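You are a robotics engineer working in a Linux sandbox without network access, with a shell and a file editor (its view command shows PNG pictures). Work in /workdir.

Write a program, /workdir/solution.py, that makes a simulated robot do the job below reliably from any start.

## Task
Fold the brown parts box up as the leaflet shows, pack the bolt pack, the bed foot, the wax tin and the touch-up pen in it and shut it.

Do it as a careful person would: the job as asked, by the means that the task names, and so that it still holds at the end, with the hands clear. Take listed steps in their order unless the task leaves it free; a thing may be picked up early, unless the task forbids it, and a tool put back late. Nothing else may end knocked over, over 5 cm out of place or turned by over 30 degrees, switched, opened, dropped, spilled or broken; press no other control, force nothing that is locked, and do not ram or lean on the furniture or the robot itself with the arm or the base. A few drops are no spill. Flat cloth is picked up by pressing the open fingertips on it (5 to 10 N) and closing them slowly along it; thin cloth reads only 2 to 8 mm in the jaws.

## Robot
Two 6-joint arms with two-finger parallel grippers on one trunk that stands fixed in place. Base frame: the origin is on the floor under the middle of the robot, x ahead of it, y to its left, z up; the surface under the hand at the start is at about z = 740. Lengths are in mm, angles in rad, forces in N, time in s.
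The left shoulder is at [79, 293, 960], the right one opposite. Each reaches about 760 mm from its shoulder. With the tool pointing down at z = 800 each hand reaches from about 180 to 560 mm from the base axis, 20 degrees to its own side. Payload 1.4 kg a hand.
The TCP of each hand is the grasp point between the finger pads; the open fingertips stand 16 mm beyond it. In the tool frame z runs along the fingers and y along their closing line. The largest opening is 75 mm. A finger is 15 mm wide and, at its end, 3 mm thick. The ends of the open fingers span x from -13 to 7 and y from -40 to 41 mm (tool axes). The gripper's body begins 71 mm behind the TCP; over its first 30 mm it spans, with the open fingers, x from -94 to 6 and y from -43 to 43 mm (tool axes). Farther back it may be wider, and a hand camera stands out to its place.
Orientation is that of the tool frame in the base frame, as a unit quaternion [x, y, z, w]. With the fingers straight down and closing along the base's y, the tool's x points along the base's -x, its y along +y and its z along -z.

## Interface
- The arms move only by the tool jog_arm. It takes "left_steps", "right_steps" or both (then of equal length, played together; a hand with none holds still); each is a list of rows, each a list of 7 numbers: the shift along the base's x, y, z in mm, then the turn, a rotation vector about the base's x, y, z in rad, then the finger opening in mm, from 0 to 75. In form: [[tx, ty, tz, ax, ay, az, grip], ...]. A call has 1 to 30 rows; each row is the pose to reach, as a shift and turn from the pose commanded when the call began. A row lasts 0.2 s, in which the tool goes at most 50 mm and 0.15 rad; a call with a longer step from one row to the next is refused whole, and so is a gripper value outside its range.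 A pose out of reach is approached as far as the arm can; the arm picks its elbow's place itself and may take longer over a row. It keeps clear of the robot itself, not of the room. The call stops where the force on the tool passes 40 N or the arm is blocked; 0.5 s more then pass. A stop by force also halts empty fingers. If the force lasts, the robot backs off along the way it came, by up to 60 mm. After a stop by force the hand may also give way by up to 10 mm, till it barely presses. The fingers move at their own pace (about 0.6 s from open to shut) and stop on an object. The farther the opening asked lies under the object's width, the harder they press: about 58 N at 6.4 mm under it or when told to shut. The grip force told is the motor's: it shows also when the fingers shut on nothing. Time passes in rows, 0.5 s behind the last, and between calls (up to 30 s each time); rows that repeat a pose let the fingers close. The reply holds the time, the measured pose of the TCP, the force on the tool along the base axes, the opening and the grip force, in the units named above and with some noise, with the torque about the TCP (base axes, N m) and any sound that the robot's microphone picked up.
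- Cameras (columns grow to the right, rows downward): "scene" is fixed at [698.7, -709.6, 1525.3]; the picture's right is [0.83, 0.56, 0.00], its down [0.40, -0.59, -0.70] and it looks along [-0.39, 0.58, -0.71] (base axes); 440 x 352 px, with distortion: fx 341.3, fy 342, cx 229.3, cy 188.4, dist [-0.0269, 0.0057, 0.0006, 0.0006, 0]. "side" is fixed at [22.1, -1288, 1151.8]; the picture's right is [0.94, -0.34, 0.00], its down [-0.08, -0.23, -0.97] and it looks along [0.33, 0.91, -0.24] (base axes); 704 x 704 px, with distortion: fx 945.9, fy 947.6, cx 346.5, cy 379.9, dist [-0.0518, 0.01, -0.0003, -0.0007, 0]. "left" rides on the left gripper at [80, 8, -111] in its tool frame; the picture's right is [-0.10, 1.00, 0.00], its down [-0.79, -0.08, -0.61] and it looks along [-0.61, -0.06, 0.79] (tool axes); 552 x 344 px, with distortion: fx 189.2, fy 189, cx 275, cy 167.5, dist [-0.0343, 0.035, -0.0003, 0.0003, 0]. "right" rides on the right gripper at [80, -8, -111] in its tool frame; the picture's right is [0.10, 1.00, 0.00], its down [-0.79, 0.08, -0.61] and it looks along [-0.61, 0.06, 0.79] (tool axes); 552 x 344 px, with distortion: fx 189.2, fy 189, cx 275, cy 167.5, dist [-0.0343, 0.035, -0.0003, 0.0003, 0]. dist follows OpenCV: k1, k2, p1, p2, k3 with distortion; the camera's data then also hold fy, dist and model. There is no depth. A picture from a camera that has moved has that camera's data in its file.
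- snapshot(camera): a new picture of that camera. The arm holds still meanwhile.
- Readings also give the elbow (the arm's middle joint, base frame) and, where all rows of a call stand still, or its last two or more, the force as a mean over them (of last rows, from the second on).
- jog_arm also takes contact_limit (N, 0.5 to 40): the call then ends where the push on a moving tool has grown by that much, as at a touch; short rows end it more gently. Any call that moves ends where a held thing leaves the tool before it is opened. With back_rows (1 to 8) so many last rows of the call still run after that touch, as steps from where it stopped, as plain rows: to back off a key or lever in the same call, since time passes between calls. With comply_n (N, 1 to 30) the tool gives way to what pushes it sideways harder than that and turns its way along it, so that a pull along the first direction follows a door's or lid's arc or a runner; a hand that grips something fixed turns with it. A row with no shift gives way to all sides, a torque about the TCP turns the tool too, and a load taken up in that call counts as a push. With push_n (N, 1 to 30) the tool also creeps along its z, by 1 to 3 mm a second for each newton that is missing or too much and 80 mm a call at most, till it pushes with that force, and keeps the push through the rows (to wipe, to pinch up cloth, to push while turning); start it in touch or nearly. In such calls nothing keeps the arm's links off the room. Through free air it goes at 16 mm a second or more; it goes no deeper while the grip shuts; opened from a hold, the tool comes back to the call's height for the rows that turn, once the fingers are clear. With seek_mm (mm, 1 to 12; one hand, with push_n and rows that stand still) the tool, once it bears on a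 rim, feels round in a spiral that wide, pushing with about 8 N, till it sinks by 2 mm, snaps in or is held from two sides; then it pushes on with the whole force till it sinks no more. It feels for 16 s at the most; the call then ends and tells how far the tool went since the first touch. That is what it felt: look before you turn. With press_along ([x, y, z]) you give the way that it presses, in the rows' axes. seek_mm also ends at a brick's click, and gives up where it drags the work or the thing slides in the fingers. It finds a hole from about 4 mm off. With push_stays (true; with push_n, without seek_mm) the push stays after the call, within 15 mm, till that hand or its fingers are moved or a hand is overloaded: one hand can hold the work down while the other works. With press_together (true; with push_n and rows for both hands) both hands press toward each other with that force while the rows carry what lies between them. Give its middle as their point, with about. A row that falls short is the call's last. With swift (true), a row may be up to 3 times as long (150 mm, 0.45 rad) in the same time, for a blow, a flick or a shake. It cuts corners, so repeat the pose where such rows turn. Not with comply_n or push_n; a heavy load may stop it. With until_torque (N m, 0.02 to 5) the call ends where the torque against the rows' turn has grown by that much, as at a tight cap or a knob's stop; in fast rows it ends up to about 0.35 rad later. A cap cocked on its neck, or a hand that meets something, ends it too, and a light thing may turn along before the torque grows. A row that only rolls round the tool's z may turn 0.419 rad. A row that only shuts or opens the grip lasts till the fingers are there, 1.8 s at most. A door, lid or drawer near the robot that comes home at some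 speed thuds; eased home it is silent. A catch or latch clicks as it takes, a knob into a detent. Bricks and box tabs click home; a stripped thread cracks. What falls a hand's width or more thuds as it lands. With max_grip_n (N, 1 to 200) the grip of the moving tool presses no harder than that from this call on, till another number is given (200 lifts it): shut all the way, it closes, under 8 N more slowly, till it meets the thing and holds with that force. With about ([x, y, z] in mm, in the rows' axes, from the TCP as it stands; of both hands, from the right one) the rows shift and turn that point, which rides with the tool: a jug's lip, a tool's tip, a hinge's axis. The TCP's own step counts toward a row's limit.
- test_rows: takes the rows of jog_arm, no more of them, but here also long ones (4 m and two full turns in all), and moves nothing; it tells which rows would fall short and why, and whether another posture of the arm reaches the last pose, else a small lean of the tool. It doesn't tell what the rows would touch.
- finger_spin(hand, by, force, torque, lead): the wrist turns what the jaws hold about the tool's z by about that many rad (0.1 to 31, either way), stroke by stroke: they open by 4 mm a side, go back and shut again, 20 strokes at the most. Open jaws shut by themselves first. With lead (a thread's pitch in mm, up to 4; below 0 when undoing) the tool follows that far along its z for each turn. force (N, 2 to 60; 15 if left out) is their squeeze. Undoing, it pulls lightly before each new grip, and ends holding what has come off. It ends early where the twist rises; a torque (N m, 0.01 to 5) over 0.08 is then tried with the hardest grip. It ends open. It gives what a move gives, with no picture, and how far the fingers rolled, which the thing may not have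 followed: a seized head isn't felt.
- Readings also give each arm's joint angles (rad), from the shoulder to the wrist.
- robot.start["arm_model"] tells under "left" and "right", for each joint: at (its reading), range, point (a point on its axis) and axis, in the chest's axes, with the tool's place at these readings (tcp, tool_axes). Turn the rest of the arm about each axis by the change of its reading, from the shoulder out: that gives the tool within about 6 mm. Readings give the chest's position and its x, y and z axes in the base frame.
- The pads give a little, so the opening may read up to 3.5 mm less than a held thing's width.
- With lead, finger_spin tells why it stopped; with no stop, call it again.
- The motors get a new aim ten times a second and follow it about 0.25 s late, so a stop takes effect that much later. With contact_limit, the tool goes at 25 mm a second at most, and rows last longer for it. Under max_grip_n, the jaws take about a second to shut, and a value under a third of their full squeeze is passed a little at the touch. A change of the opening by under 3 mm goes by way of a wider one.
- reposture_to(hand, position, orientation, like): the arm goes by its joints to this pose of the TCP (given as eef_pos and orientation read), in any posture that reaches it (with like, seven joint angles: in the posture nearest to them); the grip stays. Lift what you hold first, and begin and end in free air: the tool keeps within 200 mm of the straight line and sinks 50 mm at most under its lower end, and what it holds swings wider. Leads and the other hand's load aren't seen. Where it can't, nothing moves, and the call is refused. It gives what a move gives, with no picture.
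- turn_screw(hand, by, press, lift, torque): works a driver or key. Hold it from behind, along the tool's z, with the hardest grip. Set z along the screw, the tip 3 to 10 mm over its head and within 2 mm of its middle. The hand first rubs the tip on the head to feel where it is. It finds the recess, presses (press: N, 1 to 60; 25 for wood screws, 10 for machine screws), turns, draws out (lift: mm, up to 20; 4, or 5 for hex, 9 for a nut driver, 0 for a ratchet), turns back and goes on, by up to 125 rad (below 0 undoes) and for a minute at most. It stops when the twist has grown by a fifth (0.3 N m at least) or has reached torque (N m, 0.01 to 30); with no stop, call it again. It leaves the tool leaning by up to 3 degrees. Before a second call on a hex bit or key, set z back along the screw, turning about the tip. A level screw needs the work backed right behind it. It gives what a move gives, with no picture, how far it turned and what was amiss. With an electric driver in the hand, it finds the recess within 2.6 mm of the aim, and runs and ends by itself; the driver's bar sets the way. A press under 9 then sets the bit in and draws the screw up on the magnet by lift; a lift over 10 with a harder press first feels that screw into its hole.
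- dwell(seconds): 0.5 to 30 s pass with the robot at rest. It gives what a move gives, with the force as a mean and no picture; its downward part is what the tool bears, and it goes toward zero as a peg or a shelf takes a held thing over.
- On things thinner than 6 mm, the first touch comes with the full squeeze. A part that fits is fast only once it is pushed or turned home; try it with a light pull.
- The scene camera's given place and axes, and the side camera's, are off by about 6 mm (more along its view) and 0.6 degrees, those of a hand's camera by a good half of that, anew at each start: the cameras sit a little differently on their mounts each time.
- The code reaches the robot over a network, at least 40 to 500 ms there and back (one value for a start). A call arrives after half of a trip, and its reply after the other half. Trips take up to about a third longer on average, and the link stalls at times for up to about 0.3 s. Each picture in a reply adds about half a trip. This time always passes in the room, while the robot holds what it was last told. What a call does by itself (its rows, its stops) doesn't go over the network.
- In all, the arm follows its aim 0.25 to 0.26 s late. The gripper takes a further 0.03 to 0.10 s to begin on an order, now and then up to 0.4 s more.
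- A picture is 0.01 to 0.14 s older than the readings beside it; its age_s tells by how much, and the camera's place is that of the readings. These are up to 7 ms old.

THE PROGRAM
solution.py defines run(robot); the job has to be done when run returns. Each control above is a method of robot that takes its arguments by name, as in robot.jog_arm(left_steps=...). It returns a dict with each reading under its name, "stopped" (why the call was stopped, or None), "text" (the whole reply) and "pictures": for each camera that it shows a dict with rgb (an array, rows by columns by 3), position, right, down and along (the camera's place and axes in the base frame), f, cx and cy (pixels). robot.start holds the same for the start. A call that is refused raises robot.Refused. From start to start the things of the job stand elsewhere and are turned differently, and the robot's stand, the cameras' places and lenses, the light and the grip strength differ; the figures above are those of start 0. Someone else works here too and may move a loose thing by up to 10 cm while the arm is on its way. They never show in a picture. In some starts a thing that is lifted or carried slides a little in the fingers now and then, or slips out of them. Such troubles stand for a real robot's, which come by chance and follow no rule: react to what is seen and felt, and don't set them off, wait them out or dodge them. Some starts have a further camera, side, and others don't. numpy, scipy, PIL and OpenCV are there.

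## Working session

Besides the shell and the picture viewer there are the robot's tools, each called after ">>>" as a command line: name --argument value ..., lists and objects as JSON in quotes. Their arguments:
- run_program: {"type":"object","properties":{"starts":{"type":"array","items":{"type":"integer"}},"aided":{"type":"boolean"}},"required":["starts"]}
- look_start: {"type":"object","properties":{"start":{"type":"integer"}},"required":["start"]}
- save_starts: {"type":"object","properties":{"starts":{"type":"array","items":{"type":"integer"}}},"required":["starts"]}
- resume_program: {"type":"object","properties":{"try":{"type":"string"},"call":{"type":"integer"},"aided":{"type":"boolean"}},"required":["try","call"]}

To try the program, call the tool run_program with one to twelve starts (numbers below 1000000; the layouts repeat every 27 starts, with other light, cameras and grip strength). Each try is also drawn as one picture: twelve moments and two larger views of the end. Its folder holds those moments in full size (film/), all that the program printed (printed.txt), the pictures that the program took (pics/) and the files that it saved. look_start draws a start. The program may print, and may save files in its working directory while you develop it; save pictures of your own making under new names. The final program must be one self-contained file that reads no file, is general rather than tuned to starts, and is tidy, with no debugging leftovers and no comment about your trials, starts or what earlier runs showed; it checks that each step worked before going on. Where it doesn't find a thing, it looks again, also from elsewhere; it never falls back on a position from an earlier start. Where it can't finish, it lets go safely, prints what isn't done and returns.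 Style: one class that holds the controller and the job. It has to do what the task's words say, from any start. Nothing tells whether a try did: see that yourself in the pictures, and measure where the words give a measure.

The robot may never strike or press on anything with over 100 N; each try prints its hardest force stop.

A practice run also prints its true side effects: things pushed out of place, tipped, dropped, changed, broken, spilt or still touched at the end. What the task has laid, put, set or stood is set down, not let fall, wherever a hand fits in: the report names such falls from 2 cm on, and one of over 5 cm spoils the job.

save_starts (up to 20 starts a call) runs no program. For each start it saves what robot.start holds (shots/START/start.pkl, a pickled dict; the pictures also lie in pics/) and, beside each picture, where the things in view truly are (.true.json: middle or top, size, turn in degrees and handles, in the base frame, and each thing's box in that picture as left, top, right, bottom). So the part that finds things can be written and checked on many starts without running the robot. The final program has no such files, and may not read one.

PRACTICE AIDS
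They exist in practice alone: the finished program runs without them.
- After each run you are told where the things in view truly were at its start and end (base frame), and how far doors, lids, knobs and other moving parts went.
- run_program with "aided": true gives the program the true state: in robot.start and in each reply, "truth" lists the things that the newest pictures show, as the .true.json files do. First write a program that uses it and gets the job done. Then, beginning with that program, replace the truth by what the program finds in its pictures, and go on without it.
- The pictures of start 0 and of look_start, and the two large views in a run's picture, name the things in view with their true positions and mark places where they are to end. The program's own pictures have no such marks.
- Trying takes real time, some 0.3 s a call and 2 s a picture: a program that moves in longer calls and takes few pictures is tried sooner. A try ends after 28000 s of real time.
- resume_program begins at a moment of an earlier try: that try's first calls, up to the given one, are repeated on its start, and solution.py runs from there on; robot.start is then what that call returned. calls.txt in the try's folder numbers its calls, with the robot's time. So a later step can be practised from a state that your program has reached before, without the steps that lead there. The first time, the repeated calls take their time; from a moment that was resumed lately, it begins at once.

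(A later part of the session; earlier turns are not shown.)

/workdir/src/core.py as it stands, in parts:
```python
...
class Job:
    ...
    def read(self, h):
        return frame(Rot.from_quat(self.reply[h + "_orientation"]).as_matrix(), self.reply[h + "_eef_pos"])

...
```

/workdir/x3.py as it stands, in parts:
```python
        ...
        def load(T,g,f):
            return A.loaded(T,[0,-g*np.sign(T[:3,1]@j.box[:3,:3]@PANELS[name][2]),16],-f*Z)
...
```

```bash
cd /workdir && cat src/s3_lid.py src/s4_pack.py
```

```text
    def press_home(self):
        """Press on the front wall's ridge until the inner wall's tabs click into the base."""
        h = self.front_hand
        for along in (0, 45, -45):
            place = apply(self.box, (along, -92.5, 56))
            R = self.stance(h, self.fingertip(h, Z, (0.1, 0), (0, 1))[:3, :3], lambda R: (
                (withdrawn(tip_at(R, place), by), 0, self.maps(), -14 * Z, ()) for by in (0, 40)), alone=True)
            T = tip_at(R, place)
            self.approach(h, withdrawn(T, 35), 0)
            self.confirm(h)
            self.enter(h, T, 12)
            for press in (4, 9, 15):
                self.move({h: self.arm[h].loaded(shifted(T, -3 * Z), (0, 0, 16), -press * Z)}, speed=5)
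            self.dbg('ridge',h)
            self.move({h: [T, withdrawn(T, 40)]})
            if self.clicks >= 2:
                return

    # The lid

    def hold_front(self, grasp, then=()):
        """Pinch the finished front wall."""
        h = self.front_hand
        self.approach(h, withdrawn(grasp, 55), 44, then)
        self.confirm(h)
        self.enter(h, grasp, 38)
        self.settle(h, grasp)
        if not 4 < self.fingers(h, 0) < 14:
            raise Failed("the fingers missed the front wall")

    def front_grasp(self, along, leans, tilts=(0,)):
        foot, axis, _ = self.crease("front")
        for lean in leans:
            grasp = self.box @ tool((lean, 0, -1), -X, (along, -93, 26))
            if all(self.workable(self.front_hand, about(foot, axis, -tilt) @ withdrawn(grasp, by), 8,
                                 self.maps(about(foot, axis, -tilt) @ self.box), -Z, ("side-", "top", "front", "inner",
                                                                                     "front ear+", "front ear-"))
                   for tilt, by in [(0, 55)] + [(tilt, 0) for tilt in tilts]):
                return grasp
        raise Cramped("the front wall is out of reach")

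    def on_lid(self, R, spot, box, back, lid, push=0, off=0):
        """The stand of a fingertip that pushes on the lid from outside."""
        maps = self.maps(box, back=back, lid=lid)
        normal = maps["lid"][:3, 2]
        T = shifted(self.touching("lid", R, spot, maps["lid"]), -off * normal)
        return T, 0, {name: shifted(M, 5 * normal) for name, M in maps.items()}, push * normal, ()

    def raise_back(self):
        """Tip the tray up by its front wall, put a fingertip under the lid and lay the tray down against it."""
        h, o, box = self.lid_hand, self.front_hand, self.box
        foot, axis, _ = self.crease("front")
        grasp = self.front_grasp(-20, (0.35, 0.2, 0.5, 0, 0.7), (0, 25, 50))

        def tipped(T, tilt):
            return about(foot, axis, -tilt) @ T

        def stand(R, tilt, *state):
            return self.on_lid(R, (0, 170 + tilt / 5), tipped(box, tilt), *state)
        way = [(50, 0, 0, 0, 22), (50, 10, 3, 2), *((tilt, 62 - tilt, 4, 4.5) for tilt in (38, 25, 12, 0)),
               (0, 75, 5, 5), (0, 90, 8, 5.5), (0, 90, 15, 8)]
        R = self.stance(h, self.fingertip(h, Z, (0.3, -1.6), (0, -1))[:3, :3],
                        lambda R: (stand(R, *step) for step in way[::2]), [grasp], alone=True)
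        first = withdrawn(stand(R, *way[0])[0], 25)
        self.rest(o, [first], only_if_needed=True)
        self.stand_by(h, [self.maps(tipped(box, tilt)) for tilt in (0, 15, 30, 40, 50)])
        self.hold_front(grasp)
        self.move({o: [tipped(grasp, tilt) for tilt in range(10, 51, 10)]})
        self.dbg('tipped','scene')
        try:
            self.travel(h, first, 0, self.maps(tipped(box, 47)))
        except Failed:
            self.move({o: [tipped(grasp, tilt) for tilt in range(40, -1, -10)]})
            raise
        for step in way:
            T, _, _, force, _ = stand(R, *step)
            self.move({h: self.arm[h].loaded(T, (0, 0, 16), force),
                       o: self.arm[o].loaded(tipped(grasp, step[0]), (0, 0, 0), -force - 2 * Z, 100 * step[3] * axis)})
        self.wait(HOLD)
        self.dbg('raised',o)
        self.move({h: [stand(R, 0, back, 10)[0] for back in (80, 65, 50, 40)]})
        self.move({h: withdrawn(self.at(h), 40)})
        self.fingers(o, 40)
        self.move({o: withdrawn(grasp, 55)})
        self.angles.update(back=42, lid=15)

    def stand_by(self, h, states):
        """Take a hand to the nearest place that is clear of the box in all of these states."""
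        o = other_hand(h)
        other, side = self.arm[o].balls(self.at(o), 75), 1 if h == "left" else -1
        places = [self.fingertip(h, (x, side * y, z), lean, (-1, 0)) for y, x, z, lean in
                  product((330, 390, 450), (300, 240, 200), (900, 950), ((0.3, -0.4), (0, 0)))]
        rooms = [min(20, *(self.room(h, T, 0, maps, other) for maps in states)) for T in places]
        self.travel(h, places[np.argmax(rooms)], 0)

    def shut(self):
        """Push the lid over while the other hand holds the tray, tuck its flap in and press it down."""
        h, o, box, axis = self.lid_hand, self.front_hand, self.box, self.crease("back")[1]

        def stand(R, back, lid, *push):
            return self.on_lid(rot(axis, (back + lid - 60) / 2.6) @ R, (-20, 250), box, back, lid, *push)

        def push(back, lid, force, off=0):
            T, _, _, along, _ = stand(R, back, lid, force, off)
            self.move({h: self.arm[h].loaded(T, (0, 0, 16), along if back + lid < 120 else -force * Z)}, speed=12)

        def push_through(*steps):
            for back, lid, force in steps:
                if back + lid > self.angles["back"] + self.angles["lid"]:
                    push(back, lid, force)
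                    self.angles.update(back=back, lid=lid - 3)
        first = self.angles["back"], self.angles["lid"], 0, 12
        R = self.stance(h, self.fingertip(h, Z, (0.3, -1.9), (-1, -0.5))[:3, :3], lambda R: (
            stand(R, *step) for step in (first, (75, 22, 3), (88, 38, 4), (90, 90, 10))), alone=True)
        self.fingers(h, 0)
        self.approach(h, withdrawn(stand(R, *first)[0], 25), 0)
        if sum(first[:2]) < 118:
            grasp = self.front_grasp(-45, (0.6, 0.45, 0.75, 0.3))
            self.hold_front(grasp)
            self.move({o: self.arm[o].loaded(grasp, (0, 0, 0), 2 * box[:3, 1] - 3 * Z)})
            push(*first)
            push_through((60, 20, 2), (75, 22, 3), (86, 28, 3), (88, 38, 4))
            self.dbg('half',o)
            self.fingers(o, 24)
            away = [withdrawn(about(grasp[:3, 3], axis, turn) @ grasp, by) for turn, by in ((12, 40), (20, 55))]
            self.move({o: [away[0], shifted(away[1], -100 * box[:3, 1])]}, {o: [24, 75]})
        push_through((88, 50, 4), (88, 62, 3), (88, 77, 3))
        if sum(first[:2]) < 169:
            push(88, 77, 3)
            self.glance("lid")
            tuck = self.box @ tool((0.2, 1.3, -1), (-1, 1, 1), (0, -112, 68))
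            self.travel(o, withdrawn(tuck, 30), 0)
            self.move({o: tuck})
            self.settle(o, tuck)
            self.move({o: shifted(tuck, 38 * self.box[:3, 1])}, speed=5)
            push(88, 81, 3)
            self.dbg('down',o)
            self.move({o: withdrawn(tuck, 60)})
        push(90, 90, 5)
        push(90, 90, 12)
        self.wait(30)
        self.dbg('pressed',o)
        self.move({h: [self.at(h), shifted(self.at(h), 20 * Z), shifted(self.at(h), 70 * Z + 30 * box[:3, 1])]}, speed=8)
        self.angles.update(back=90, lid=90)
        self.rest_both()
        self.wait(10)

    # The things to pack

    def grasps(self, name, start, goals):
        """The best hand and grasp (in the item's frame) to take an item to one of some poses, and that pose."""
        maps, options = self.maps(), []

        def margin(h, T, spread):
            opening = min(BREADTH[name] + spread, 75)
            tips = self.arm[h].balls(T, opening)
            least = min(self.margin(h, withdrawn(T, by), opening, maps, -Z) for by in (0, 75 if self.near_box(T) else 45))
            return min(least, 12, 12 + self.clearance(tips[tips[:, 3] <= 5], name) * 3)
        for h, turn, lean, tilt in product(HANDS, range(0, 360, SYMMETRY[name]), (0, -10, -20, -28, 10), (0, 10, -10)):
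            grasp = frame(rot(Z, turn)) @ tool((sind(lean), sind(tilt), -cosd(lean)), X,
                                               (0, 0, 10 + abs(tilt) * BREADTH[name] / 150), (-2, 0, 9))
            if self.arm[h].solve(start @ grasp)[1] > 0.07:
                options.append((abs(lean) / 5 + abs(tilt) / 2, h, grasp))
        best = (-np.inf,)
        for cost, h, grasp in sorted(options, key=lambda option: option[0]):
            taking = margin(h, start @ grasp, 22) if 12 - cost > best[0] else -1
            for goal in goals:
                if taking >= 0 and taking - cost > best[0] and self.arm[h].solve(goal @ grasp)[1] > 0.07:
                    least = min(taking, margin(h, goal @ grasp, 8))
                    if least >= 0 and least - cost > best[0]:
                        best = least - cost, h, grasp, goal
        return best[1:]

    def close_look(self, name, h):
        """Look at an item from just above it. Gives how it lies now, as a move from where it was thought to be."""
        before = self.items[name]
        if not self.sight(name, self.look(h)):
            raise Failed(f"the {name} is no longer where it was")
        turned = [self.items[name] @ frame(rot(Z, turn)) for turn in range(0, 360, 1 if name == TIN else SYMMETRY[name])]
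        self.items[name] = min(turned, key=lambda T: abs(twist_to(before, T)[5]))
        change = twist_to(before, self.items[name])
        self.pr('close',name,fmt(change[[0,1,5]]),self.terr(name))
        if np.linalg.norm(change) > 35:
            raise Failed(f"the {name} has moved")

    def carry(self, name, h, grasp, goal):
        """Pick an item up and set it down at a pose."""
        def above(T):
            return withdrawn(T @ grasp, 75 if self.near_box(T) else 45)

        def set_down(T):
            self.travel(h, above(T))
            self.enter(h, shifted(T @ grasp, 8 * Z), 20)
            self.move({h: shifted(self.corrected(h, self.aim[h]), -9 * Z)}, speed=4)
            self.items[name], held = T, self.opening(h) > BREADTH[name] - 12
            del self.carried[h]
            self.fingers(h, BREADTH[name] + 8)
            self.move({h: withdrawn(self.corrected(h, self.aim[h]), 25)}, speed=8)
            self.move({h: above(T)})
            if not held:
                raise Failed(f"the {name} slipped from the fingers")
        self.approach(h, above(self.items[name]), 75, [above(goal)])
        self.close_look(name, h)
        start = self.items[name]
        self.move({h: above(start)}, {h: min(BREADTH[name] + 22, 75)})
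        self.enter(h, start @ grasp, 26)
        self.settle(h, start @ grasp, 2, 2)
        self.move({h: []}, {h: 0}, hold=1)
        self.dbg('grasp',h)
        if not -12 < self.opening(h) - BREADTH[name] < 6:
            raise Failed(f"the fingers missed the {name}")
        self.carried[h] = name, inv(grasp)
        del self.items[name]
        try:
            self.move({h: above(start)}, speed=12)
            set_down(goal)
        except Failed:
            if h in self.carried and self.opening(h) > BREADTH[name] - 12:
                set_down(start)
            raise
        finally:
            self.carried.pop(h, None)

    def draw_near(self, name):
        """Draw an item towards the shoulder with a fingertip pressed on it. The tip grips only if it stands steeply."""
        item, maps = self.items[name], self.maps()
        h = HANDS[int(item[1, 3] < 0)]
        outward = (item[:3, 3] - self.arm[h].point[1]) * (1, 1, 0)
        distance, outward = np.linalg.norm(outward), unit(outward)
        spot = SHAPES[name][:, 2].max() * Z - np.clip((distance - 620) / 5, 0, BREADTH[name] / 4) * outward

        def room(way):
            balls = np.vstack([item_balls(name, shifted(item, s * way)) for s in (0.33, 0.67, 1)])
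            return min(30, self.clearance(balls, name), box_gap(balls, maps) - 20)

        def has_room(R):
            T = tip_at(R, item[:3, 3] + spot - 2 * outward)
            return all(self.workable(h, withdrawn(shifted(T, by), back), 0, maps, 0 * Z) for by in (0, way) for back in (0, 50))
        way = max((-share * np.clip(distance - 470, 50, 220) * rot(Z, turn) @ outward for share in (1, 0.7, 0.4)
                   for turn in (0, 15, -15, 30, -30, 45, -45, 60, -60)), key=room)
        R = next(filter(has_room, (
            rot(Z, turn) @ tool(outward * cosd(pitch) - Z * sind(pitch), side * np.cross(Z, outward), spot)[:3, :3]
            for pitch, turn, side in product(range(54, 41, -2), (0, 20, -20, 40, -40), (1, -1)))), None)
        if R is None:
            raise Failed(f"the {name} is out of reach")
        self.pr('draw',name,(round(np.degrees(np.arcsin(-R[2,2]))),*way[:2].round()),round(distance))
        self.approach(h, withdrawn(tip_at(R, item[:3, 3] + spot), 55), 60)
        self.close_look(name, h)
        T = tip_at(R, self.items[name][:3, 3] + spot)
        self.move({h: withdrawn(T, 40)}, {h: 0}, hold=2)
        self.move({h: shifted(T, 14 * Z)}, speed=8)
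        self.settle(h, shifted(T, 14 * Z), 3, 2)
        self.move({h: [self.arm[h].loaded(shifted(T, s * way), (0, 0, 16), -4 * Z + 1.5 * (s > 0) * unit(way))
                       for s in np.linspace(0, 1, 12)]}, speed=7)
        self.dbg('drawn',h)
        self.items[name] = shifted(self.items[name], way)
        self.move({h: [shifted(self.at(h), 20 * Z), withdrawn(shifted(self.at(h), 30 * Z), 40)]}, {h: [0, 60]}, speed=12)

    def blank_gap(self, name, T):
        """How much farther than it needs to be an item is from where the blank will be slid to and worked on."""
        poses, balls = list(self.poses.values()), item_balls(name, T)
        swept = [(blend(a, b, s), 14) for a, b in zip([self.box, *poses], poses) for s in (0.2, 0.4, 0.6, 0.8)]
        return min(panel_gap(balls, box, panel).min() - need for box, need in swept + [(box, 32) for box in poses]
                   for panel in PANELS)

    def free_places(self, name):
        """The poses on the table in which an item is out of everything's way, the handiest first."""
        spots = table_grid(30).reshape(-1, 3)
        spots = spots[(spots[:, 0] > self.edge + 65) & (spots[:, 1] > self.wall - 1220)]
        reach = np.linalg.norm(abs(spots[:, :2]) - self.arm["left"].point[0, :2], axis=1)
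        cost = np.linalg.norm(spots - self.items[name][:3, 3], axis=1) + 2 * np.maximum(reach - 450, 0)
        for spot in spots[[i for i in np.argsort(cost) if 200 < reach[i] < 580]]:
            ball = np.array([[*spot, 35]])
            if self.clearance(ball, name) > 25 and all(panel_gap(ball, self.box, panel) > 15 for panel in PANELS):
                turned = (frame(rot(Z, turn), spot) for turn in range(0, 360, 45))
                yield from (T for T in turned if self.blank_gap(name, T) > 8 and self.clearance(item_balls(name, T), name) > 25)

    def take_to(self, name, goals):
        """Move an item to one of some poses. If need be, it is first drawn nearer or laid down another way round."""
        for _ in range(6):
            self.find_item(name)
            start = self.items[name]
            self.pr('item',name,fmt(self.items[name][:2,3]),self.terr(name))
            if plan := self.grasps(name, start, goals):
                return self.carry(name, *plan)
            stops = islice((T for T in islice(self.free_places(name), 400) if self.grasps(name, T, goals)), 30)
            if plan := self.grasps(name, start, [start]) and self.grasps(name, start, list(stops)):
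                self.carry(name, *plan)
            else:
                self.draw_near(name)
        raise Failed(f"the {name} cannot be grasped")

    def is_inside(self, name):
        corners = apply(inv(self.box) @ self.items[name], SHAPES[name])
        return (abs(corners[:, :2] - (0, 4)) < (83, 86)).all()

    def pack(self, name):
        """Set an item down at its place in the tray, and see that it lies there."""
        self.observe()
        self.find_item(name)
        if not self.is_inside(name):
            x, y, turn = LAYOUT[name]
            place = proper(self.box @ frame(rot(Z, turn), (x, y, 3)))
            self.take_to(name, [place @ frame(rot(Z, turn)) for turn in range(0, 360, SYMMETRY[name])])
            self.move({}, dict.fromkeys(HANDS, 75))
            self.find_item(name)
        self.pr('packed',name,fmt(apply(inv(self.box),self.items[name][:3,3])),self.terr(name))
        if self.is_inside(name):
            self.packed.append(name)

    def put_aside(self, name):
        self.find_item(name)
        if self.blank_gap(name, self.items[name]) <= 0:
            self.take_to(name, list(islice(self.free_places(name), 64)))
            self.find_item(name)

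    def clear_table(self):
        """Put aside the items that lie where the blank will be slid to and worked on."""
        for name in SHAPES:
            self.achieve(f"finding the {name}", lambda: name in self.items, Job.find_item, name)
        for name in SHAPES:
            self.achieve(f"putting the {name} aside",
                         lambda: name in self.items and self.blank_gap(name, self.items[name]) > 0, Job.put_aside, name)
```

```bash
cd /workdir && cat src/s5_main.py src/s1_find.py
```

```text
    # The job

    def draw_back(self, h):
        """Ease off, open the fingers a little and draw a hand back from whatever it touches."""
        for _ in range(2):
            T, opening = self.at(h), self.opening(h)
            balls = self.arm[h].balls(T, opening)
            if lowest(balls) > 32 and (self.box is None or box_gap(balls, self.maps()) > 14):
                return
            with suppress(Failed):
                self.move({h: T}, {h: min(opening + 20, 75) * (opening > 1)}, hold=1)
                self.move({h: [withdrawn(T, 35), shifted(withdrawn(T, 55), 15 * Z)]}, speed=12)

    def let_go(self):
        for h in sorted(HANDS, key=lambda h: self.opening(h) < 1):
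            self.draw_back(h)

    def achieve(self, what, done, step, *args, watch=None, tries=5):
        """Repeat a step until it has had its effect, looking at the watched creases after each go."""
        for attempt in range(tries):
            if done():
                return
            self.attempt = attempt
            self.mark(what)
            try:
                step(self, *args)
            except Failed as trouble:
                self.pr(f"{what}: {trouble}")
                self.let_go()
                self.observe(*watch or ())
                if isinstance(trouble, Cramped) and watch:
                    self.make_room(step, *args)
            else:
                if watch is not None:
                    self.observe(*watch)
        if not done():
            raise Unfinished(what)

    def make_room(self, step, *args):
        """Take the hands back, and slide the box to the nearest pose at which a rehearsal of a step goes through."""
        def works(box):
            with suppress(Failed):
                if box is self.box or box[0, 3] > self.edge + 50 and self.box_clearance(box) > 0:
                    step(Rehearsal(self, box), *args)
                    return True
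            return False
        self.rest_both()
        if works(self.box):
            return
        shifts = np.array(list(product((0, -25, 25, -50), (0, -40, 40), [0], [0], [0], (0, -10, 10))))
        for shift in sorted(shifts, key=lambda shift: np.linalg.norm(shift * (1, 0.7, 0, 0, 0, 3))):
            if all(works(twisted(self.box, share * shift)) for share in (1, 0.7)):
                return self.move_box(twisted(self.box, shift), 9)

    def work_pose(self, x, y, turn, behind, inset):
        """The pose nearest to a liked one at which the flat blank is clear of the leaflet and the wall."""
        T = frame(rot(Z, turn), (max(x, self.edge + inset), y, TABLE))
        if self.front_hand == "left":
            T = np.diag([1, -1, 1, 1]) @ T
        else:
            T[1, 3] = min(y, self.wall - behind)
        while self.leaflet_gap(np.c_[apply(T, RIM), np.full(len(RIM), 8)]) < 0:
            T[0, 3] -= 5
        return T

    def move_box(self, goal, within=16):
        """Slide the box to a pose, or as near to it as it will go."""
        def there():
            miss = twist_to(self.box, goal)
            return np.linalg.norm(miss[:2]) < within and abs(miss[5]) < 4.5
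        with suppress(Unfinished):
            self.achieve("sliding the box", there, Job.slide, goal, watch=(), tries=6)

    def bend_to(self, what, names, enough, step, *args, tries=5):
        """Repeat a step until some creases together stay bent by enough."""
        self.achieve(what, lambda: sum(self.angles[name] for name in names) > enough, step, *args, tries=tries,
                     watch=LINKED.get(names[0], names))

    def turn_ears(self, goals, enough, h, spot):
        self.pin(other_hand(h), spot, press=14)
        for name, goal in goals.items():
            self.glance()
            if self.angles[name] < enough:
                self.turn_ear(name, h, goal)
        self.unpin(other_hand(h))

    def prepare(self):
        self.poses = {name: self.work_pose(*liked) for name, liked in WORK.items()}
        self.pr('edge',self.edge,'wall',self.wall,'leaflet',fmt(self.leaflet[:2,3]),[fmt(T[:2,3]) for T in self.poses.values()],[(n,self.terr(n)) for n in self.items])
        self.clear_table()

    def fold_sides(self):
        for name in ("side+", "side-"):
            ear = HANDLES[name]
            for _ in range(5):
                if self.angles[name] < 25 and self.angles[ear] < 24:
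                    self.move_box(self.poses[name])
                    self.bend_to(f"lifting the {ear}", [ear], 24, Job.pry, ear, tries=9)
                with suppress(Unfinished):
                    self.bend_to(f"folding the {name}", [name], 77, Job.bend, name, tries=2)
            self.bend_to(f"folding the {name}", [name], 77, Job.bend, name, tries=1)

    def fold_ears(self):
        self.move_box(self.poses["front"])
        for end, h, spot, goals, enough in (("front", self.front_hand, (-10, 260), (138, 138), 68),
                                            ("back", self.lid_hand, (0, -122), (160, 150), 77)):
            ears = {f"{end} ear{mark}": goal for mark, goal in zip("+-", goals)}
            self.achieve(f"turning the {end} ears in", lambda: all(self.angles[name] >= enough for name in ears),
                         Job.turn_ears, ears, enough, h, spot, watch=list(ears), tries=6)

    def fold_front(self):
        h = self.front_hand
        self.move_box(self.poses["front"])
        self.bend_to("raising the front wall", ["front"], 18, Job.lift_front, h)
        self.bend_to("creasing the front wall's top", ["top", "inner"], 45, Job.crease_top, h)
        self.bend_to("rolling the inner wall over", ["top", "inner"], 160, Job.roll_over, h)
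        self.locked = True
        self.angles.update(TRAY)
        self.achieve("locking the inner wall", lambda: self.clicks >= 2, Job.press_home, watch=(), tries=3)

    def fold_lid(self):
        self.move_box(self.poses["lid"])
        for name, enough, liked in (("wing+", 80, 85), ("wing-", 80, 85), ("flap", 78, 82)):
            self.bend_to(f"folding the {name}", [name], 60, Job.bend, name)
            with suppress(Unfinished):
                self.bend_to(f"sharpening the {name}", [name], liked, Job.sharpen, name, tries=2)
            self.bend_to(f"sharpening the {name}", [name], enough, Job.sharpen, name, tries=3)

    def fold_back(self):
        self.move_box(self.poses["back"])
        self.bend_to("raising the back wall", ["back"], 30, Job.raise_back)

    def pack_all(self):
        for name in SHAPES:
            self.achieve(f"packing the {name}", lambda: name in self.packed, Job.pack, name, tries=8)

    def shut_lid(self):
        self.observe()
        self.bend_to("shutting the lid", ["back", "lid"], 174, Job.shut)

    def stages(self):
        return {"looking at the table": self.survey, "making room for the blank": self.prepare,
                "folding the sides up": self.fold_sides, "turning the ears in": self.fold_ears,
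                "folding the front wall": self.fold_front, "folding the lid's wings and flap": self.fold_lid,
                "raising the back wall": self.fold_back, "packing": self.pack_all, "shutting the lid": self.shut_lid}

    def run(self):
        """Go through the stages in order; if one cannot be finished, let go and tell what is left."""
        left = self.stages()
        try:
            for name, stage in self.stages().items():
                stage()
                del left[name]
        except (Failed, Unfinished) as trouble:
            self.let_go()
            self.rest_both()
            print(f"Gave up ({trouble}). Not done: {', '.join(left)}.")


class Rehearsal(Job):
    """A copy of the job that moves nothing; it tells whether the hands would have room for a step."""

    def __init__(self, job, box):
        self.__dict__.update({key: copy(value) for key, value in vars(job).items() if key != "robot"}, box=box)

    def read(self, h):
        return self.aim[h]

    def opening(self, h):
        return max(self.grip[h], 5)

    def move(self, paths, grip=None, **_):
        self.aim.update({h: self.corrected(h, T, -1) for h, path in paths.items() for T in np.reshape(path, (-1, 4, 4))})
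        self.grip.update({h: np.ravel(opening)[-1] for h, opening in (grip or {}).items()})

    def glance(self, *_, **__):
        return 1

    wait = confirm = glance
    pr = dbg = glance


def run(robot):
    Job(robot).run()

    # Finding things

    @property
    def front_hand(self):
        """The hand on the side of the box's front wall."""
        return HANDS[int(np.linalg.det(self.box) > 0)]

    @property
    def lid_hand(self):
        return other_hand(self.front_hand)

    def search_box(self, views, guess, turns):
        """Match the box's outline, turned from a guess by these angles, with what is card-coloured on the table."""
        cell = 5
        grid, scores = table_grid(cell), 0
        for view in views:
            warmth, seen = seen_at(view, view.traits[..., 0] - (view.white[0] - view.white[2]), grid)
            votes, matches = seen * np.where(warmth > 0.28, 1.0, -1.0), []
            for turn in turns:
                shape, maps = np.zeros((165, 165), np.uint8), self.maps(about(guess[:3, 3], Z, turn) @ guess)
                for name, (_, _, _, outline) in PANELS.items():
                    ways = apply(maps[name], np.c_[outline, 0 * outline[:, 0]]) - view.pose[:3, 3]
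                    shadow = view.pose[:3, 3] + ways * (TABLE - view.pose[2, 3]) / np.minimum(ways[:, 2:], -20)
                    corners = (shadow - guess[:3, 3])[:, 1::-1] / cell + 82
                    cv2.fillConvexPoly(shape, (16 * corners).astype(np.int32), 1, shift=4)
                pattern = 2.0 * shape - cv2.dilate(shape, np.ones((11, 11), np.uint8))
                matches.append(cv2.filter2D(votes.astype(np.float32), -1, pattern, borderType=cv2.BORDER_CONSTANT))
            scores = scores + np.array(matches)
        turn, *place = np.unravel_index(scores.argmax(), scores.shape)
        return frame(rot(Z, turns[turn]) @ guess[:3, :3], grid[tuple(place)])

    def gaze(self, h, lean, camera, target, distance=170):
        """A pose to look at a place on the table from; y counts towards the hand's own side."""
        own = (1, 1 if h == "left" else -1, 1)
        return tool(np.multiply([*lean, -1], own), np.multiply([*camera, 0], own),
                    np.multiply([*target, TABLE], own), (-10, 0, distance))

    def rest(self, h, clear_of=(), only_if_needed=False, via=None):
        """Take a hand to a place from which it overlooks the box, clear of some poses of the other hand."""
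        o, maps = other_hand(h), self.box is not None and self.maps()
        other = np.vstack([self.arm[o].balls(T, 75) for T in (self.at(o), *clear_of)])
        if only_if_needed and self.room(h, self.at(h), self.opening(h), maps, other + (0, 0, 0, 22)) > 0:
            return
        places = [self.gaze(h, *place) for place in (
            ((0.15, -0.5), (-1, 1), (400, 130), 250), ((0.15, -0.5), (-1, 0), (400, 130), 250),
            ((0.1, -0.4), (-1, 0.3), (340, 200), 250), ((0.3, -0.3), (-1, 0), (340, 230), 290),
            ((0.1, -0.4), (-1, 0), (340, 260), 230), ((0.2, -0.1), (-1, 0), (290, 300), 270),
            ((0.1, -0.1), (-1, -0.3), (250, 350), 200), ((0.6, -0.2), (-1, 0), (430, 250), 380))]
        rooms = [min(self.room(h, T, 75, maps, other), 25) for T in places]
        for index in np.argsort(np.negative(rooms), kind="stable")[:3]:
            for opening in (75, self.grip[h]):
                with suppress(Cramped):
                    self.travel(h, places[index], opening, via)
                    return opening == 75 or self.fingers(h, 75)
        if gap(self.arm[h].balls(self.at(h), self.opening(h)), other) < 35:
            raise Cramped(f"the {h} hand found no place to wait")

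    def rest_both(self):
        for h in sorted(HANDS, key=lambda h: abs(self.at(h)[1, 3])):
            with suppress(Failed):
                self.rest(h)

    def survey(self):
        """Find everything, and learn from pictures of the blank how far the arms and cameras are off."""
        views = self.look(*self.fixed, *HANDS)
        self.find_bounds(views)
        self.rest_both()
        for h in HANDS:
            for pose in (((0, -0.8), (0, 1), (380, -20)), ((0.6, -0.6), (0.5, 1), (500, 20)),
                         ((0.1, -0.1), (-1, 0.3), (370, 110)), ((0.7, -0.2), (-1, -0.6), (460, 90))):
                with suppress(Cramped):
                    self.travel(h, self.gaze(h, *pose))
                views += self.look(h)
            self.rest(h)
        views += self.look(*self.fixed, *HANDS)
        self.find_bounds(views)
        box = self.search_box(views, frame(p=TABLE * Z), range(0, 360, 4))
        self.box = box if box[0, 0] > 0 else box * (-1, 1, 1, 1)
        self.fit(views, learn=True)
        self.find_bounds(views)
        self.leaflet = find_leaflet(views)
        for name in SHAPES:
            T, _ = best_sighting(views, name)
            if T is not None:
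                self.items[name] = T

    def find_bounds(self, views):
        for camera in {view.camera for view in views}:
            self.white[camera] = table_colour([view for view in views if view.camera == camera])
        for view in views:
            view.white = self.white[view.camera]
        self.edge, self.wall = table_bounds(views)

    def agreement(self, views, **angles):
        """How many more of the box's edge points are found than missed, if its creases stand at these angles."""
        maps = self.maps(**angles)
        return sum(card_edges(view, view.pose, maps, np.full(len(RIM), 4))[4].sum() for view in views)

    def looseness(self, names=()):
        """How far each crease that can still move may be off; the named ones have just been worked on."""
        loose = {**{name: 4 for name, angle in self.angles.items() if abs(angle) > 3}, **dict.fromkeys(names, 12)}
        return {name: spread for name, spread in loose.items() if not (self.locked and name in TRAY)}

    def update(self, views, names=(), lift=0):
        """Fit the box to pictures, trying all angles for the named creases. Gives the share of its edges found."""
        before = self.box, self.angles
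        share, changed = self.fit(views, lift=lift, **self.looseness(names)), False
        for name in names:
            scores = {angle: self.agreement(views, **{name: angle}) for angle in range(-16, 121, 8)}
            angle = max(scores, key=scores.get)
            if scores[angle] > self.agreement(views) + 8:
                self.angles[name], changed = angle, True
        if changed:
            share = self.fit(views, lift=lift, **self.looseness(names))
        if share < 0.6 or min(self.angles.values()) < -35:
            self.box, self.angles = before
            return min(share, 0.5)
        return share

    def glance(self, *names, lift=0):
        return self.update(self.look(*self.fixed, *HANDS), names, lift)

    def observe(self, *names):
        """Look at the box afresh; the named creases may have moved by much. If it is not there, search for it."""
        box, angles = self.box, self.angles
        if self.glance(*names) < 0.7:
            self.let_go()
            self.rest_both()
            views, found = self.look(*self.fixed, *HANDS), []
            leaning = [dict(angles, back=back, lid=lid) for back, lid in ((35, 15), (35, 45), (60, 50))]
            for shape in [angles, self.seen] + leaning * ("lid" in names):
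                self.angles = dict(shape)
                for guess in (box, self.search_box(views, box, range(-60, 61, 4))):
                    with self.supposing(guess):
                        found.append((self.update(views, names), self.box, self.angles))
            _, self.box, self.angles = max(found, key=lambda state: state[0])
        self.seen = dict(self.angles)

    def confirm(self, h):
        """Just before a hand touches the box, see that it is still there, and trim the hand's aim by what is seen."""
        views, box, ahead = self.look(h), self.box, (0, 0, 60)
        with self.supposing(box):
            share = self.fit(views, 5, 1, 2, **self.looseness())
            miss = apply(box @ inv(self.box) @ views[0].pose @ inv(self.mount[h]), ahead) - apply(self.at(h), ahead)
        self.pr('con',h[0],f'{share:.2f}',fmt(miss))
        if share > 0.6 and np.linalg.norm(miss) < 14:
            self.trim[h] = self.trim.get(h, 0) + np.r_[miss, 0, 0, 0]
        elif self.glance() < 0.6 or np.linalg.norm(twist_to(self.at(h), self.box @ inv(box) @ self.at(h))) > 6:
            raise Failed("the box is no longer where it was")

    def near_box(self, T):
        return (abs(apply(inv(self.box), T[:3, 3])[:2]) < (90, 95)).all()

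    def sight(self, name, views):
        """Note where an item is, if these pictures show it. Gives how well it was seen."""
        T, weight = best_sighting(views, name, TABLE, self.items.get(name))
        if T is not None and self.near_box(T):
            T, weight = best_sighting(views, name, TABLE + 3, T)
        if T is not None:
            self.items[name] = T
        return weight

    def find_item(self, name):
        """Look for an item, first from where the hands are and then all over the table."""
        if self.sight(name, self.look(*self.fixed, *HANDS)):
            return
        left_first = name in self.items and self.items[name][1, 3] > 0
        for h in HANDS[::1 if left_first else -1]:
            for place in (((0.1, 0), (-0.3, -1), (400, 300), 190), ((0.8, 0), (0, -1), (620, 280), 220),
                          ((0.5, -0.4), (0, 1), (520, 60), 240), ((0, -0.2), (-1, 0), (330, 60), 240)):
                try:
                    self.approach(h, self.gaze(h, *place), 75)
                except Failed:
                    continue
                if self.sight(name, self.look(h, *self.fixed)):
                    return
            self.rest(h)
        self.items.pop(name, None)
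        raise Failed(f"the {name} is nowhere to be seen")

    def approach(self, h, goal, opening, then=()):
        """Take a hand to a pose, once the other hand is out of the way of that and of the poses that follow."""
        self.rest(other_hand(h), [goal, *then], only_if_needed=True)
        try:
            self.travel(h, goal, opening)
        except Cramped:
            self.rest(h)
            self.fingers(h, opening)
            self.travel(h, goal, opening)
```

View /workdir/runs/078_start123/film.png

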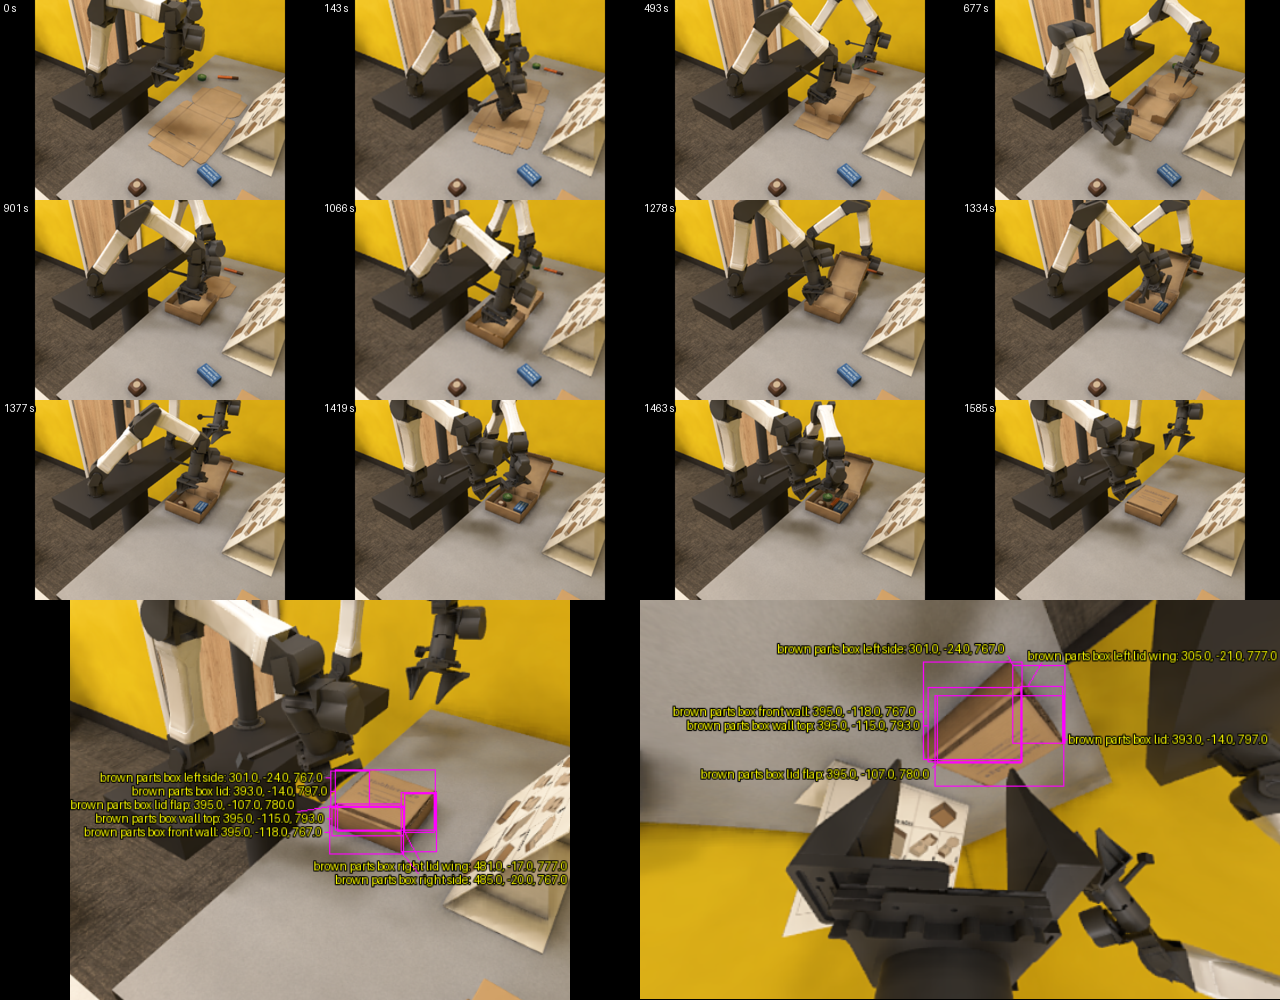

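```bash
cd /workdir && for s in 109 120 123 127; do echo $s; sed -n '/== shutting/,$p' runs/078_start$s/log.txt | cut -c1-220; done; cat pics.sh
```

```text
109
== shutting the lid #0 M847 t=1400 real=1310 cpu=96
stance left 14 z 0.1,-0.9,-0.5 cam -0.8,-0.4,0.4
con r 0.94 1,1,3
873 half r tip -45,-90,25 g 8.9/51 | dB 2,-1,0,-1 back=90 lid=33
883 obs 0.76 box 397,-16,4 mv 1,-1,0 err 1,-2,0,0 top=88(81) lid=73(76)
891 down r tip 3,-77,61 g 0.0/36 | dB 1,-1,0,0 flap=128 lid=79
896 pressed r tip -6,-156,99 g 0.0/36 | dB 1,-2,0,0 flap=89 lid=92
905 obs 0.88 box 397,-16,4 mv 1,0,0 err 1,-2,0,0 top=88(82) back=91(90) lid=88(92) w-=84(91)
== END #0 M901 t=1519 real=1408 cpu=102
120
== shutting the lid #0 M827 t=1354 real=1298 cpu=96
stance left 12 z 0.2,-0.9,-0.4 cam -0.7,-0.4,0.5
con r 0.91 0,1,1
853 half r tip -44,-89,25 g 8.8/54 | dB 1,5,0,0 back=90 flap=88 inner=96 lid=35 top=84 w-=90
863 obs 0.65 box 404,-13,6 mv 3,-3,0 err 1,1,0,1 lid=72(76) w-=81(90)
871 down r tip 6,-74,62 g 0.1/41 | dB 2,2,0,1 be+=90 flap=134 inner=95 lid=80 s+=89 w+=88
876 pressed r tip -3,-152,96 g 0.1/42 | dB 2,2,0,1 flap=89 lid=92
885 obs 0.92 box 406,-13,7 mv 2,0,1 err 0,2,0,0 back=89(87) lid=89(90) w-=79(90)
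== END #0 M881 t=1472 real=1399 cpu=100
123
== shutting the lid #0 M968 t=1462 real=1434 cpu=110
stance left 12 z 0.2,-0.9,-0.4 cam -0.7,-0.4,0.5
con r 0.93 1,0,2
996 half r tip -46,-90,25 g 8.8/51 | dB -8,3,0,0 back=90 be-=90 flap=90 lid=40 w-=87
1006 obs 0.73 box 398,-18,0 mv 4,-11,1 err -7,-1,0,1 top=88(79) lid=74(75)
1012 down r tip 1,-82,61 g 0.0/39 | dB -7,-1,0,1 back=88 flap=128 inner=99 lid=84 w+=88
1017 pressed r tip -7,-160,101 g 0.0/39 | dB -7,-2,0,0 back=91 be-=94 flap=89 lid=92
1026 obs 0.94 box 400,-22,1 mv 2,-4,0 err -7,0,-1,0 top=88(80) inner=92(99) back=88(87) lid=89(90)
== END #0 M1022 t=1584 real=1535 cpu=117
127
== shutting the lid #0 M820 t=1302 real=1268 cpu=101
stance left 15 z 0.1,-0.9,-0.5 cam -1.0,-0.2,0.1
con r 0.90 0,1,3
846 half r tip -45,-90,25 g 8.7/58 | dB 2,0,0,-1 back=90 flap=85 lid=35 w+=88 w-=91
856 obs 0.77 box 398,-9,2 mv 1,0,0 err 2,-2,0,0 top=88(81) lid=74(76)
863 down r tip 6,-78,62 g 0.0/44 | dB 3,0,0,1 back=89 be+=90 flap=128 inner=97 lid=81 top=82
868 pressed r tip -4,-156,101 g 0.0/44 | dB 3,-1,0,1 back=90 flap=89 lid=92
876 obs 0.84 box 398,-7,3 mv 0,1,1 err 3,-2,-1,-1 back=91(87) lid=85(91) flap=73(88) w-=61(91)
== END #0 M872 t=1419 real=1370 cpu=106
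#!/bin/bash
# pics.sh RUN [call numbers...] : sheet of overlay pictures
cd /workdir; python3 - "$@" <<'EOP'
import sys,glob,cv2,numpy as np
R=sys.argv[1]; R=glob.glob(f'runs/{int(R):03d}_*')[0] if R.isdigit() else R
F=[f'{R}/ov_{int(n):04d}.jpg' for n in sys.argv[2:]] or sorted(glob.glob(R+'/ov_*.jpg'))[-9:]
if F:
    ims=[cv2.resize(cv2.imread(f),(552,344)) for f in F]; c=3 if len(ims)!=4 else 2; c=min(c,len(ims)); ims+=[ims[0]*0]*(-len(ims)%c)
    cv2.imwrite('v/a.png',np.vstack([np.hstack(ims[r:r+c]) for r in range(0,len(ims),c)]))
EOP
```

```bash
cd /workdir && cat util.py | head -60; cat > t31.py <<'E'
from util import *
import glob,re
for d in sorted(glob.glob('runs/07[2-9]_start*'))+sorted(glob.glob('runs/0[89]*_start*')):
    t=open(d+'/log.txt').read()
    if ' pressed ' not in t and 'shutting' not in t: continue
    C=[]
    with open(d+'/log.pkl','rb') as f:
        while 1:
            try: C.append(pickle.load(f))
            except EOFError: break
    M=int(re.search(r'== shutting the lid #0 M(\d+)',t)[1])
    cur={};pre=None
    for c in C:
        if c['n']>M+4 and pre is None: pre=dict(cur)
        for x in c['r'].get('truth') or []:
            if 'now' in x: cur[x['name'][16:]]=x['now']
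    K=['left lid wing','right lid wing','lid flap','left side','right side','left back ear','right back ear','back wall','lid']
    print(d[5:],'pre',[round(pre.get(k,0),1) for k in K],'\n      end',[round(cur.get(k,0),1) for k in K])
E
python3 t31.py
```

```text
import numpy as np, cv2, json, pickle
def proj(c,P):
    P=np.asarray(P,float); d=P-np.asarray(c['position'])
    z=d@np.asarray(c['along']); x=d@np.asarray(c['right'])/z; y=d@np.asarray(c['down'])/z
    k1,k2,p1,p2,k3=c.get('dist',[0]*5); r2=x*x+y*y; f=1+k1*r2+k2*r2*r2+k3*r2**3
    xd=x*f+2*p1*x*y+p2*(r2+2*x*x); yd=y*f+p1*(r2+2*y*y)+2*p2*x*y
    u=c['f']*xd+c['cx']; v=c.get('fy',c['f'])*yd+c['cy']
    u=np.where(z>1,u,-1e4)
    return np.stack([u,v],-1)
def truth(i):
    T={}
    for c in ['scene','left','right','side']:
        for t in json.load(open(f'shots/{i}/pics/000_{c}.true.json'))['things']: T[t['name']]=t
    return T
def start(i): return pickle.load(open(f'shots/{i}/start.pkl','rb'))
def boxframe(T):
    b=T['brown parts box']; c=np.array(b['centre'],float)
    ref={'lid flap':(0,351.7),'lid':(0,239.2),'inner wall':(0,-179.5),'wall top':(0,-151.2),'front wall':(0,-122.1),'back wall':(0,122.3),'left side':(-117.3,0),'right side':(117.3,0),'left lid wing':(-107.2,242.6),'right lid wing':(107.2,242.6),'left front ear':(-117,-122.5),'right front ear':(117,-122.5),'left back ear':(-117,121.7),'right back ear':(117,121.7)}
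    A=[(0,0)];B=[c[:2]]
    for n,p in ref.items():
        if 'brown parts box '+n in T: A.append(p);B.append(T['brown parts box '+n]['centre'][:2])
    A=np.array(A,float);B=np.array(B,float);a=A-A.mean(0);bb=B-B.mean(0)
    th=np.arctan2((a[:,0]*bb[:,1]-a[:,1]*bb[:,0]).sum(),(a*bb).sum())
    R=np.array([[np.cos(th),-np.sin(th),0],[np.sin(th),np.cos(th),0],[0,0,1]])
    o=np.r_[B.mean(0)-R[:2,:2]@A.mean(0),740]
    return o,R
import sys,glob
exec(open('/workdir/src/base.py').read())
def loadrun(R):
    if isinstance(R,int): R=glob.glob(f'/workdir/runs/{R:03d}_*')[0]
    d=pickle.load(open(R+'/log.pkl','rb'))
    snaps=[l for l in d['log'] if l['kind']=='snap']
    files=sorted([f for f in glob.glob(R+'/pics/*.png')],key=lambda f:int(f.split('/')[-1].split('_')[0]))[-len(snaps):] if snaps else []
    for l,f in zip(snaps,files):
        assert f.endswith(l['cam']+'.png'),(f,l['cam'])
        l['pic']['rgb']=cv2.imread(f)[...,::-1].copy(); l['file']=f
    d['snaps']=snaps
    return d
def readpose(r,h): return frame(Rot.from_quat(r[h+'_orientation']).as_matrix(), r[h+'_eef_pos'])
def sheet(ims,cols,name='v/a.png',scale=1):
    H=max(i.shape[0] for i in ims);W=max(i.shape[1] for i in ims)
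    ims=[cv2.copyMakeBorder(i,0,H-i.shape[0],0,W-i.shape[1],0) for i in ims]
    ims+= [np.zeros_like(ims[0])]*(-len(ims)%cols)
    o=np.vstack([np.hstack(ims[r:r+cols]) for r in range(0,len(ims),cols)])
    if scale!=1: o=cv2.resize(o,None,fx=scale,fy=scale,interpolation=cv2.INTER_AREA if scale<1 else cv2.INTER_CUBIC)
    cv2.imwrite('/workdir/'+name,o[...,::-1])
def top(c,x=(0,900),y=(-650,650),s=4,z=740):
    Xg,Yg=np.meshgrid(np.arange(x[1],x[0],-s),np.arange(y[1],y[0],-s),indexing='ij')
    uv=proj(c,np.stack([Xg,Yg,0*Xg+z],-1)).astype(np.float32)
    return cv2.remap(c['rgb'],uv[...,0],uv[...,1],cv2.INTER_LINEAR)
exec(''.join(open(f).read() for f in ['/workdir/src/view.py','/workdir/src/box.py','/workdir/src/things.py','/workdir/src/core.py']+sorted(glob.glob('/workdir/src/s?_*.py'))+['/workdir/src/dev.py']))
ARM={h:Arm(start(7)['arm_model'][h],np.array([0,0,960.])) for h in HANDS}
np.set_printoptions(suppress=True,precision=2,linewidth=200,legacy='1.25')
class _R:
    pr=staticmethod(print)
def job(run,mark):
    j=Dev.__new__(Dev); j.__dict__.update(pickle.load(open(rdir(run)+f'/mark_{mark}.pkl','rb'))); j.arm=ARM; j.robot=_R; return j
def rdir(run): return glob.glob(f'/workdir/runs/{run:03d}_*')[0] if isinstance(run,int) else '/workdir/runs/%03d_start%s'%tuple(map(int,run.split('.')))
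def calls(run):
    f=open(rdir(run)+'/log.pkl','rb'); o={}
072_start76 pre [84.6, 87.4, 99.1, 88.8, 88.8, 90.1, 84.8, 39.1, 11.1] 
      end [88.0, 88.0, 99.5, 89.5, 89.5, 90.0, 90.0, 90.3, 91.9]
073_start60 pre [87.0, 94.2, 87.8, 89.1, 89.4, 85.0, 89.1, 38.1, -0.6] 
      end [87.9, 94.2, 88.8, 89.5, 89.5, 90.0, 89.4, 87.4, 90.4]
073_start74 pre [86.0, 87.4, 87.1, 88.9, 88.9, 89.2, 88.4, 37.9, -1.1] 
      end [88.0, 88.0, 88.7, 89.5, 89.5, 90.0, 89.8, 90.5, 91.6]
078_start109 pre [90.9, 87.2, 87.8, 89.2, 89.9, 89.4, 89.9, 38.9, 3.1] 
      end [90.9, 88.0, 88.7, 89.5, 89.9, 90.0, 90.0, 90.5, 91.6]
078_start115 pre [85.8, 88.1, 86.3, 88.7, 89.6, 89.7, 85.6, 38.7, -0.7] 
      end [85.8, 88.1, 86.3, 88.7, 89.6, 89.7, 85.6, 38.7, -0.7]
078_start118 pre [89.7, 87.4, 87.8, 88.8, 90.3, 89.8, 86.2, 35.5, 5.8] 
      end [89.5, 87.2, 87.7, 88.8, 90.3, 89.6, 86.2, 35.5, 5.5]
078_start120 pre [89.9, 87.4, 88.3, 89.6, 89.0, 89.4, 84.9, 38.5, -1.2] 
      end [89.8, 87.9, 88.9, 89.5, 89.5, 89.4, 89.7, 87.3, 90.4]
078_start123 pre [86.8, 87.8, 89.7, 88.8, 88.8, 89.1, 84.5, 38.2, -0.7] 
      end [87.9, 88.0, 89.2, 89.6, 89.6, 89.4, 90.0, 87.3, 89.9]
078_start127 pre [91.2, 87.6, 84.6, 88.9, 88.9, 89.4, 84.8, 38.8, 6.2] 
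      end [91.1, 88.0, 88.5, 89.5, 89.5, 89.4, 89.5, 87.4, 90.8]
```

```bash
cd /workdir && sed -n 1,75p src/box.py
```

```text
def mirrored(outline):
    return [(-x, y) for x, y in outline[::-1]]


def whole(half):
    return half + mirrored(half)


def blank_panels():
    """Each panel of the flat blank: the panel it hangs on, a point of its crease, the way it points, its outline.

    The origin is the middle of the base, x runs across the blank and y towards the lid.
    """
    panels = {
        "base": (None, (0, 0), Y, whole([(91.5, -96.5), (91.5, 96.7)])),
        "front": ("base", (0, -96.5), -Y, whole([(93, -147.4), (93, -96.5)])),
        "top": ("front", (0, -147.4), -Y, whole([(89.5, -154.3), (89.5, -147.4)])),
        "inner": ("top", (0, -154.3), -Y, whole([(86.5, -201.7), (89.5, -154.3)])),
        "back": ("base", (0, 96.7), Y, whole([(91.5, 96.7), (91.5, 147.6)])),
        "lid": ("back", (0, 147.6), Y, whole([(87, 147.6), (87, 330.7)])),
        "flap": ("lid", (0, 330.7), Y, whole([(82, 330.7), (71.5, 372.7)])),
    }
    for s, mark in ((1, "+"), (-1, "-")):
        for name, parent, (x, y), way, outline in (
                ("side", "base", (91.5, 0), s * X, [(91.5, -93.2), (143, -93.2), (143, 93.2), (91.5, 93.2)]),
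                ("front ear", "side" + mark, (118, -93.2), -Y,
                 [(95, -151.8), (132, -151.8), (141.5, -133), (141.5, -93.2), (95, -93.2)]),
                ("back ear", "side" + mark, (118, 93.2), Y,
                 [(95, 93.2), (141.5, 93.2), (141.5, 131), (132, 150.4), (95, 150.4)]),
                ("wing", "lid", (87, 240), s * X,
                 [(87, 153), (104, 161.5), (118, 177), (130.5, 199), (130.5, 307), (87, 323)])):
            panels[name + mark] = (parent, (s * x, y), way, outline if s > 0 else mirrored(outline))
    return {name: (parent, np.array([*point, 1.5]), way, np.array(outline, float))
            for name, (parent, point, way, outline) in panels.items()}


PANELS = blank_panels()
WIDTH = {name: np.max((outline - point[:2]) @ way[:2]) for name, (_, point, way, outline) in PANELS.items()}
WORK = {"side+": (405, -90, 15, 440, 60), "side-": (405, -90, 15, 440, 105), "front": (395, -15, 0, 440, 65),
        "lid": (400, -175, 0, 520, 70), "back": (385, -25, 0, 490, 70)}
PLACES = {"wing-": (12, -15, 40), "wing+": (-12, 15, -40), "front ear+": (4,), "front ear-": (-4,), "inner": (0,),
          "front": (20, 0, 45)}
HANDLES = {"side+": "front ear+", "side-": "front ear-", "inner": "side+"}
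TILTS = [(25, -55), (35, -55), (15, -55), (25, -45), (35, -45), (15, -45), (45, -50), (8, -45)]
LINKED = {**{name: [name, ear] for name, ear in HANDLES.items()}, "back": ["back", "lid"],
          **dict.fromkeys(("front", "top"), ["front", "top", "inner"])}
LANDING = {"inner": -45}
TRAY = {"side+": 89, "side-": 89, "front ear+": 90, "front ear-": 90, "front": 89.5, "top": 88, "inner": 92}
STOPS = {"back": 91, "lid": 93, "front": 92}
WALL = ("front", "top", "inner", "front ear+", "front ear-")


def fold(pose, angles):
    """For each panel, the map from its place in the flat blank to its place in the room."""
    maps = {None: pose}
    for name, (parent, point, way, _) in PANELS.items():
        angle = angles.get(name, 0)
        maps[name] = maps[parent] @ about(point, (way[1], -way[0], 0), angle) if angle else maps[parent]
    return maps


def panel_gap(balls, T, name):
    """Clearance between spheres and a panel that lies at T."""
    p = apply(inv(T), balls[:, :3])
    a = PANELS[name][3]
    edge, d = np.roll(a, -1, 0) - a, p[:, None, :2] - a
    along = np.clip((d * edge).sum(2) / (edge * edge).sum(1), 0, 1)
    aside = np.linalg.norm(d - along[..., None] * edge, axis=2).min(1)
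    inside = (edge[:, 0] * d[..., 1] > edge[:, 1] * d[..., 0]).all(1)
    return np.hypot(np.where(inside, 0, aside), p[:, 2] - 1.5) - 1.5 - balls[:, 3]


def box_distance(beyond):
```

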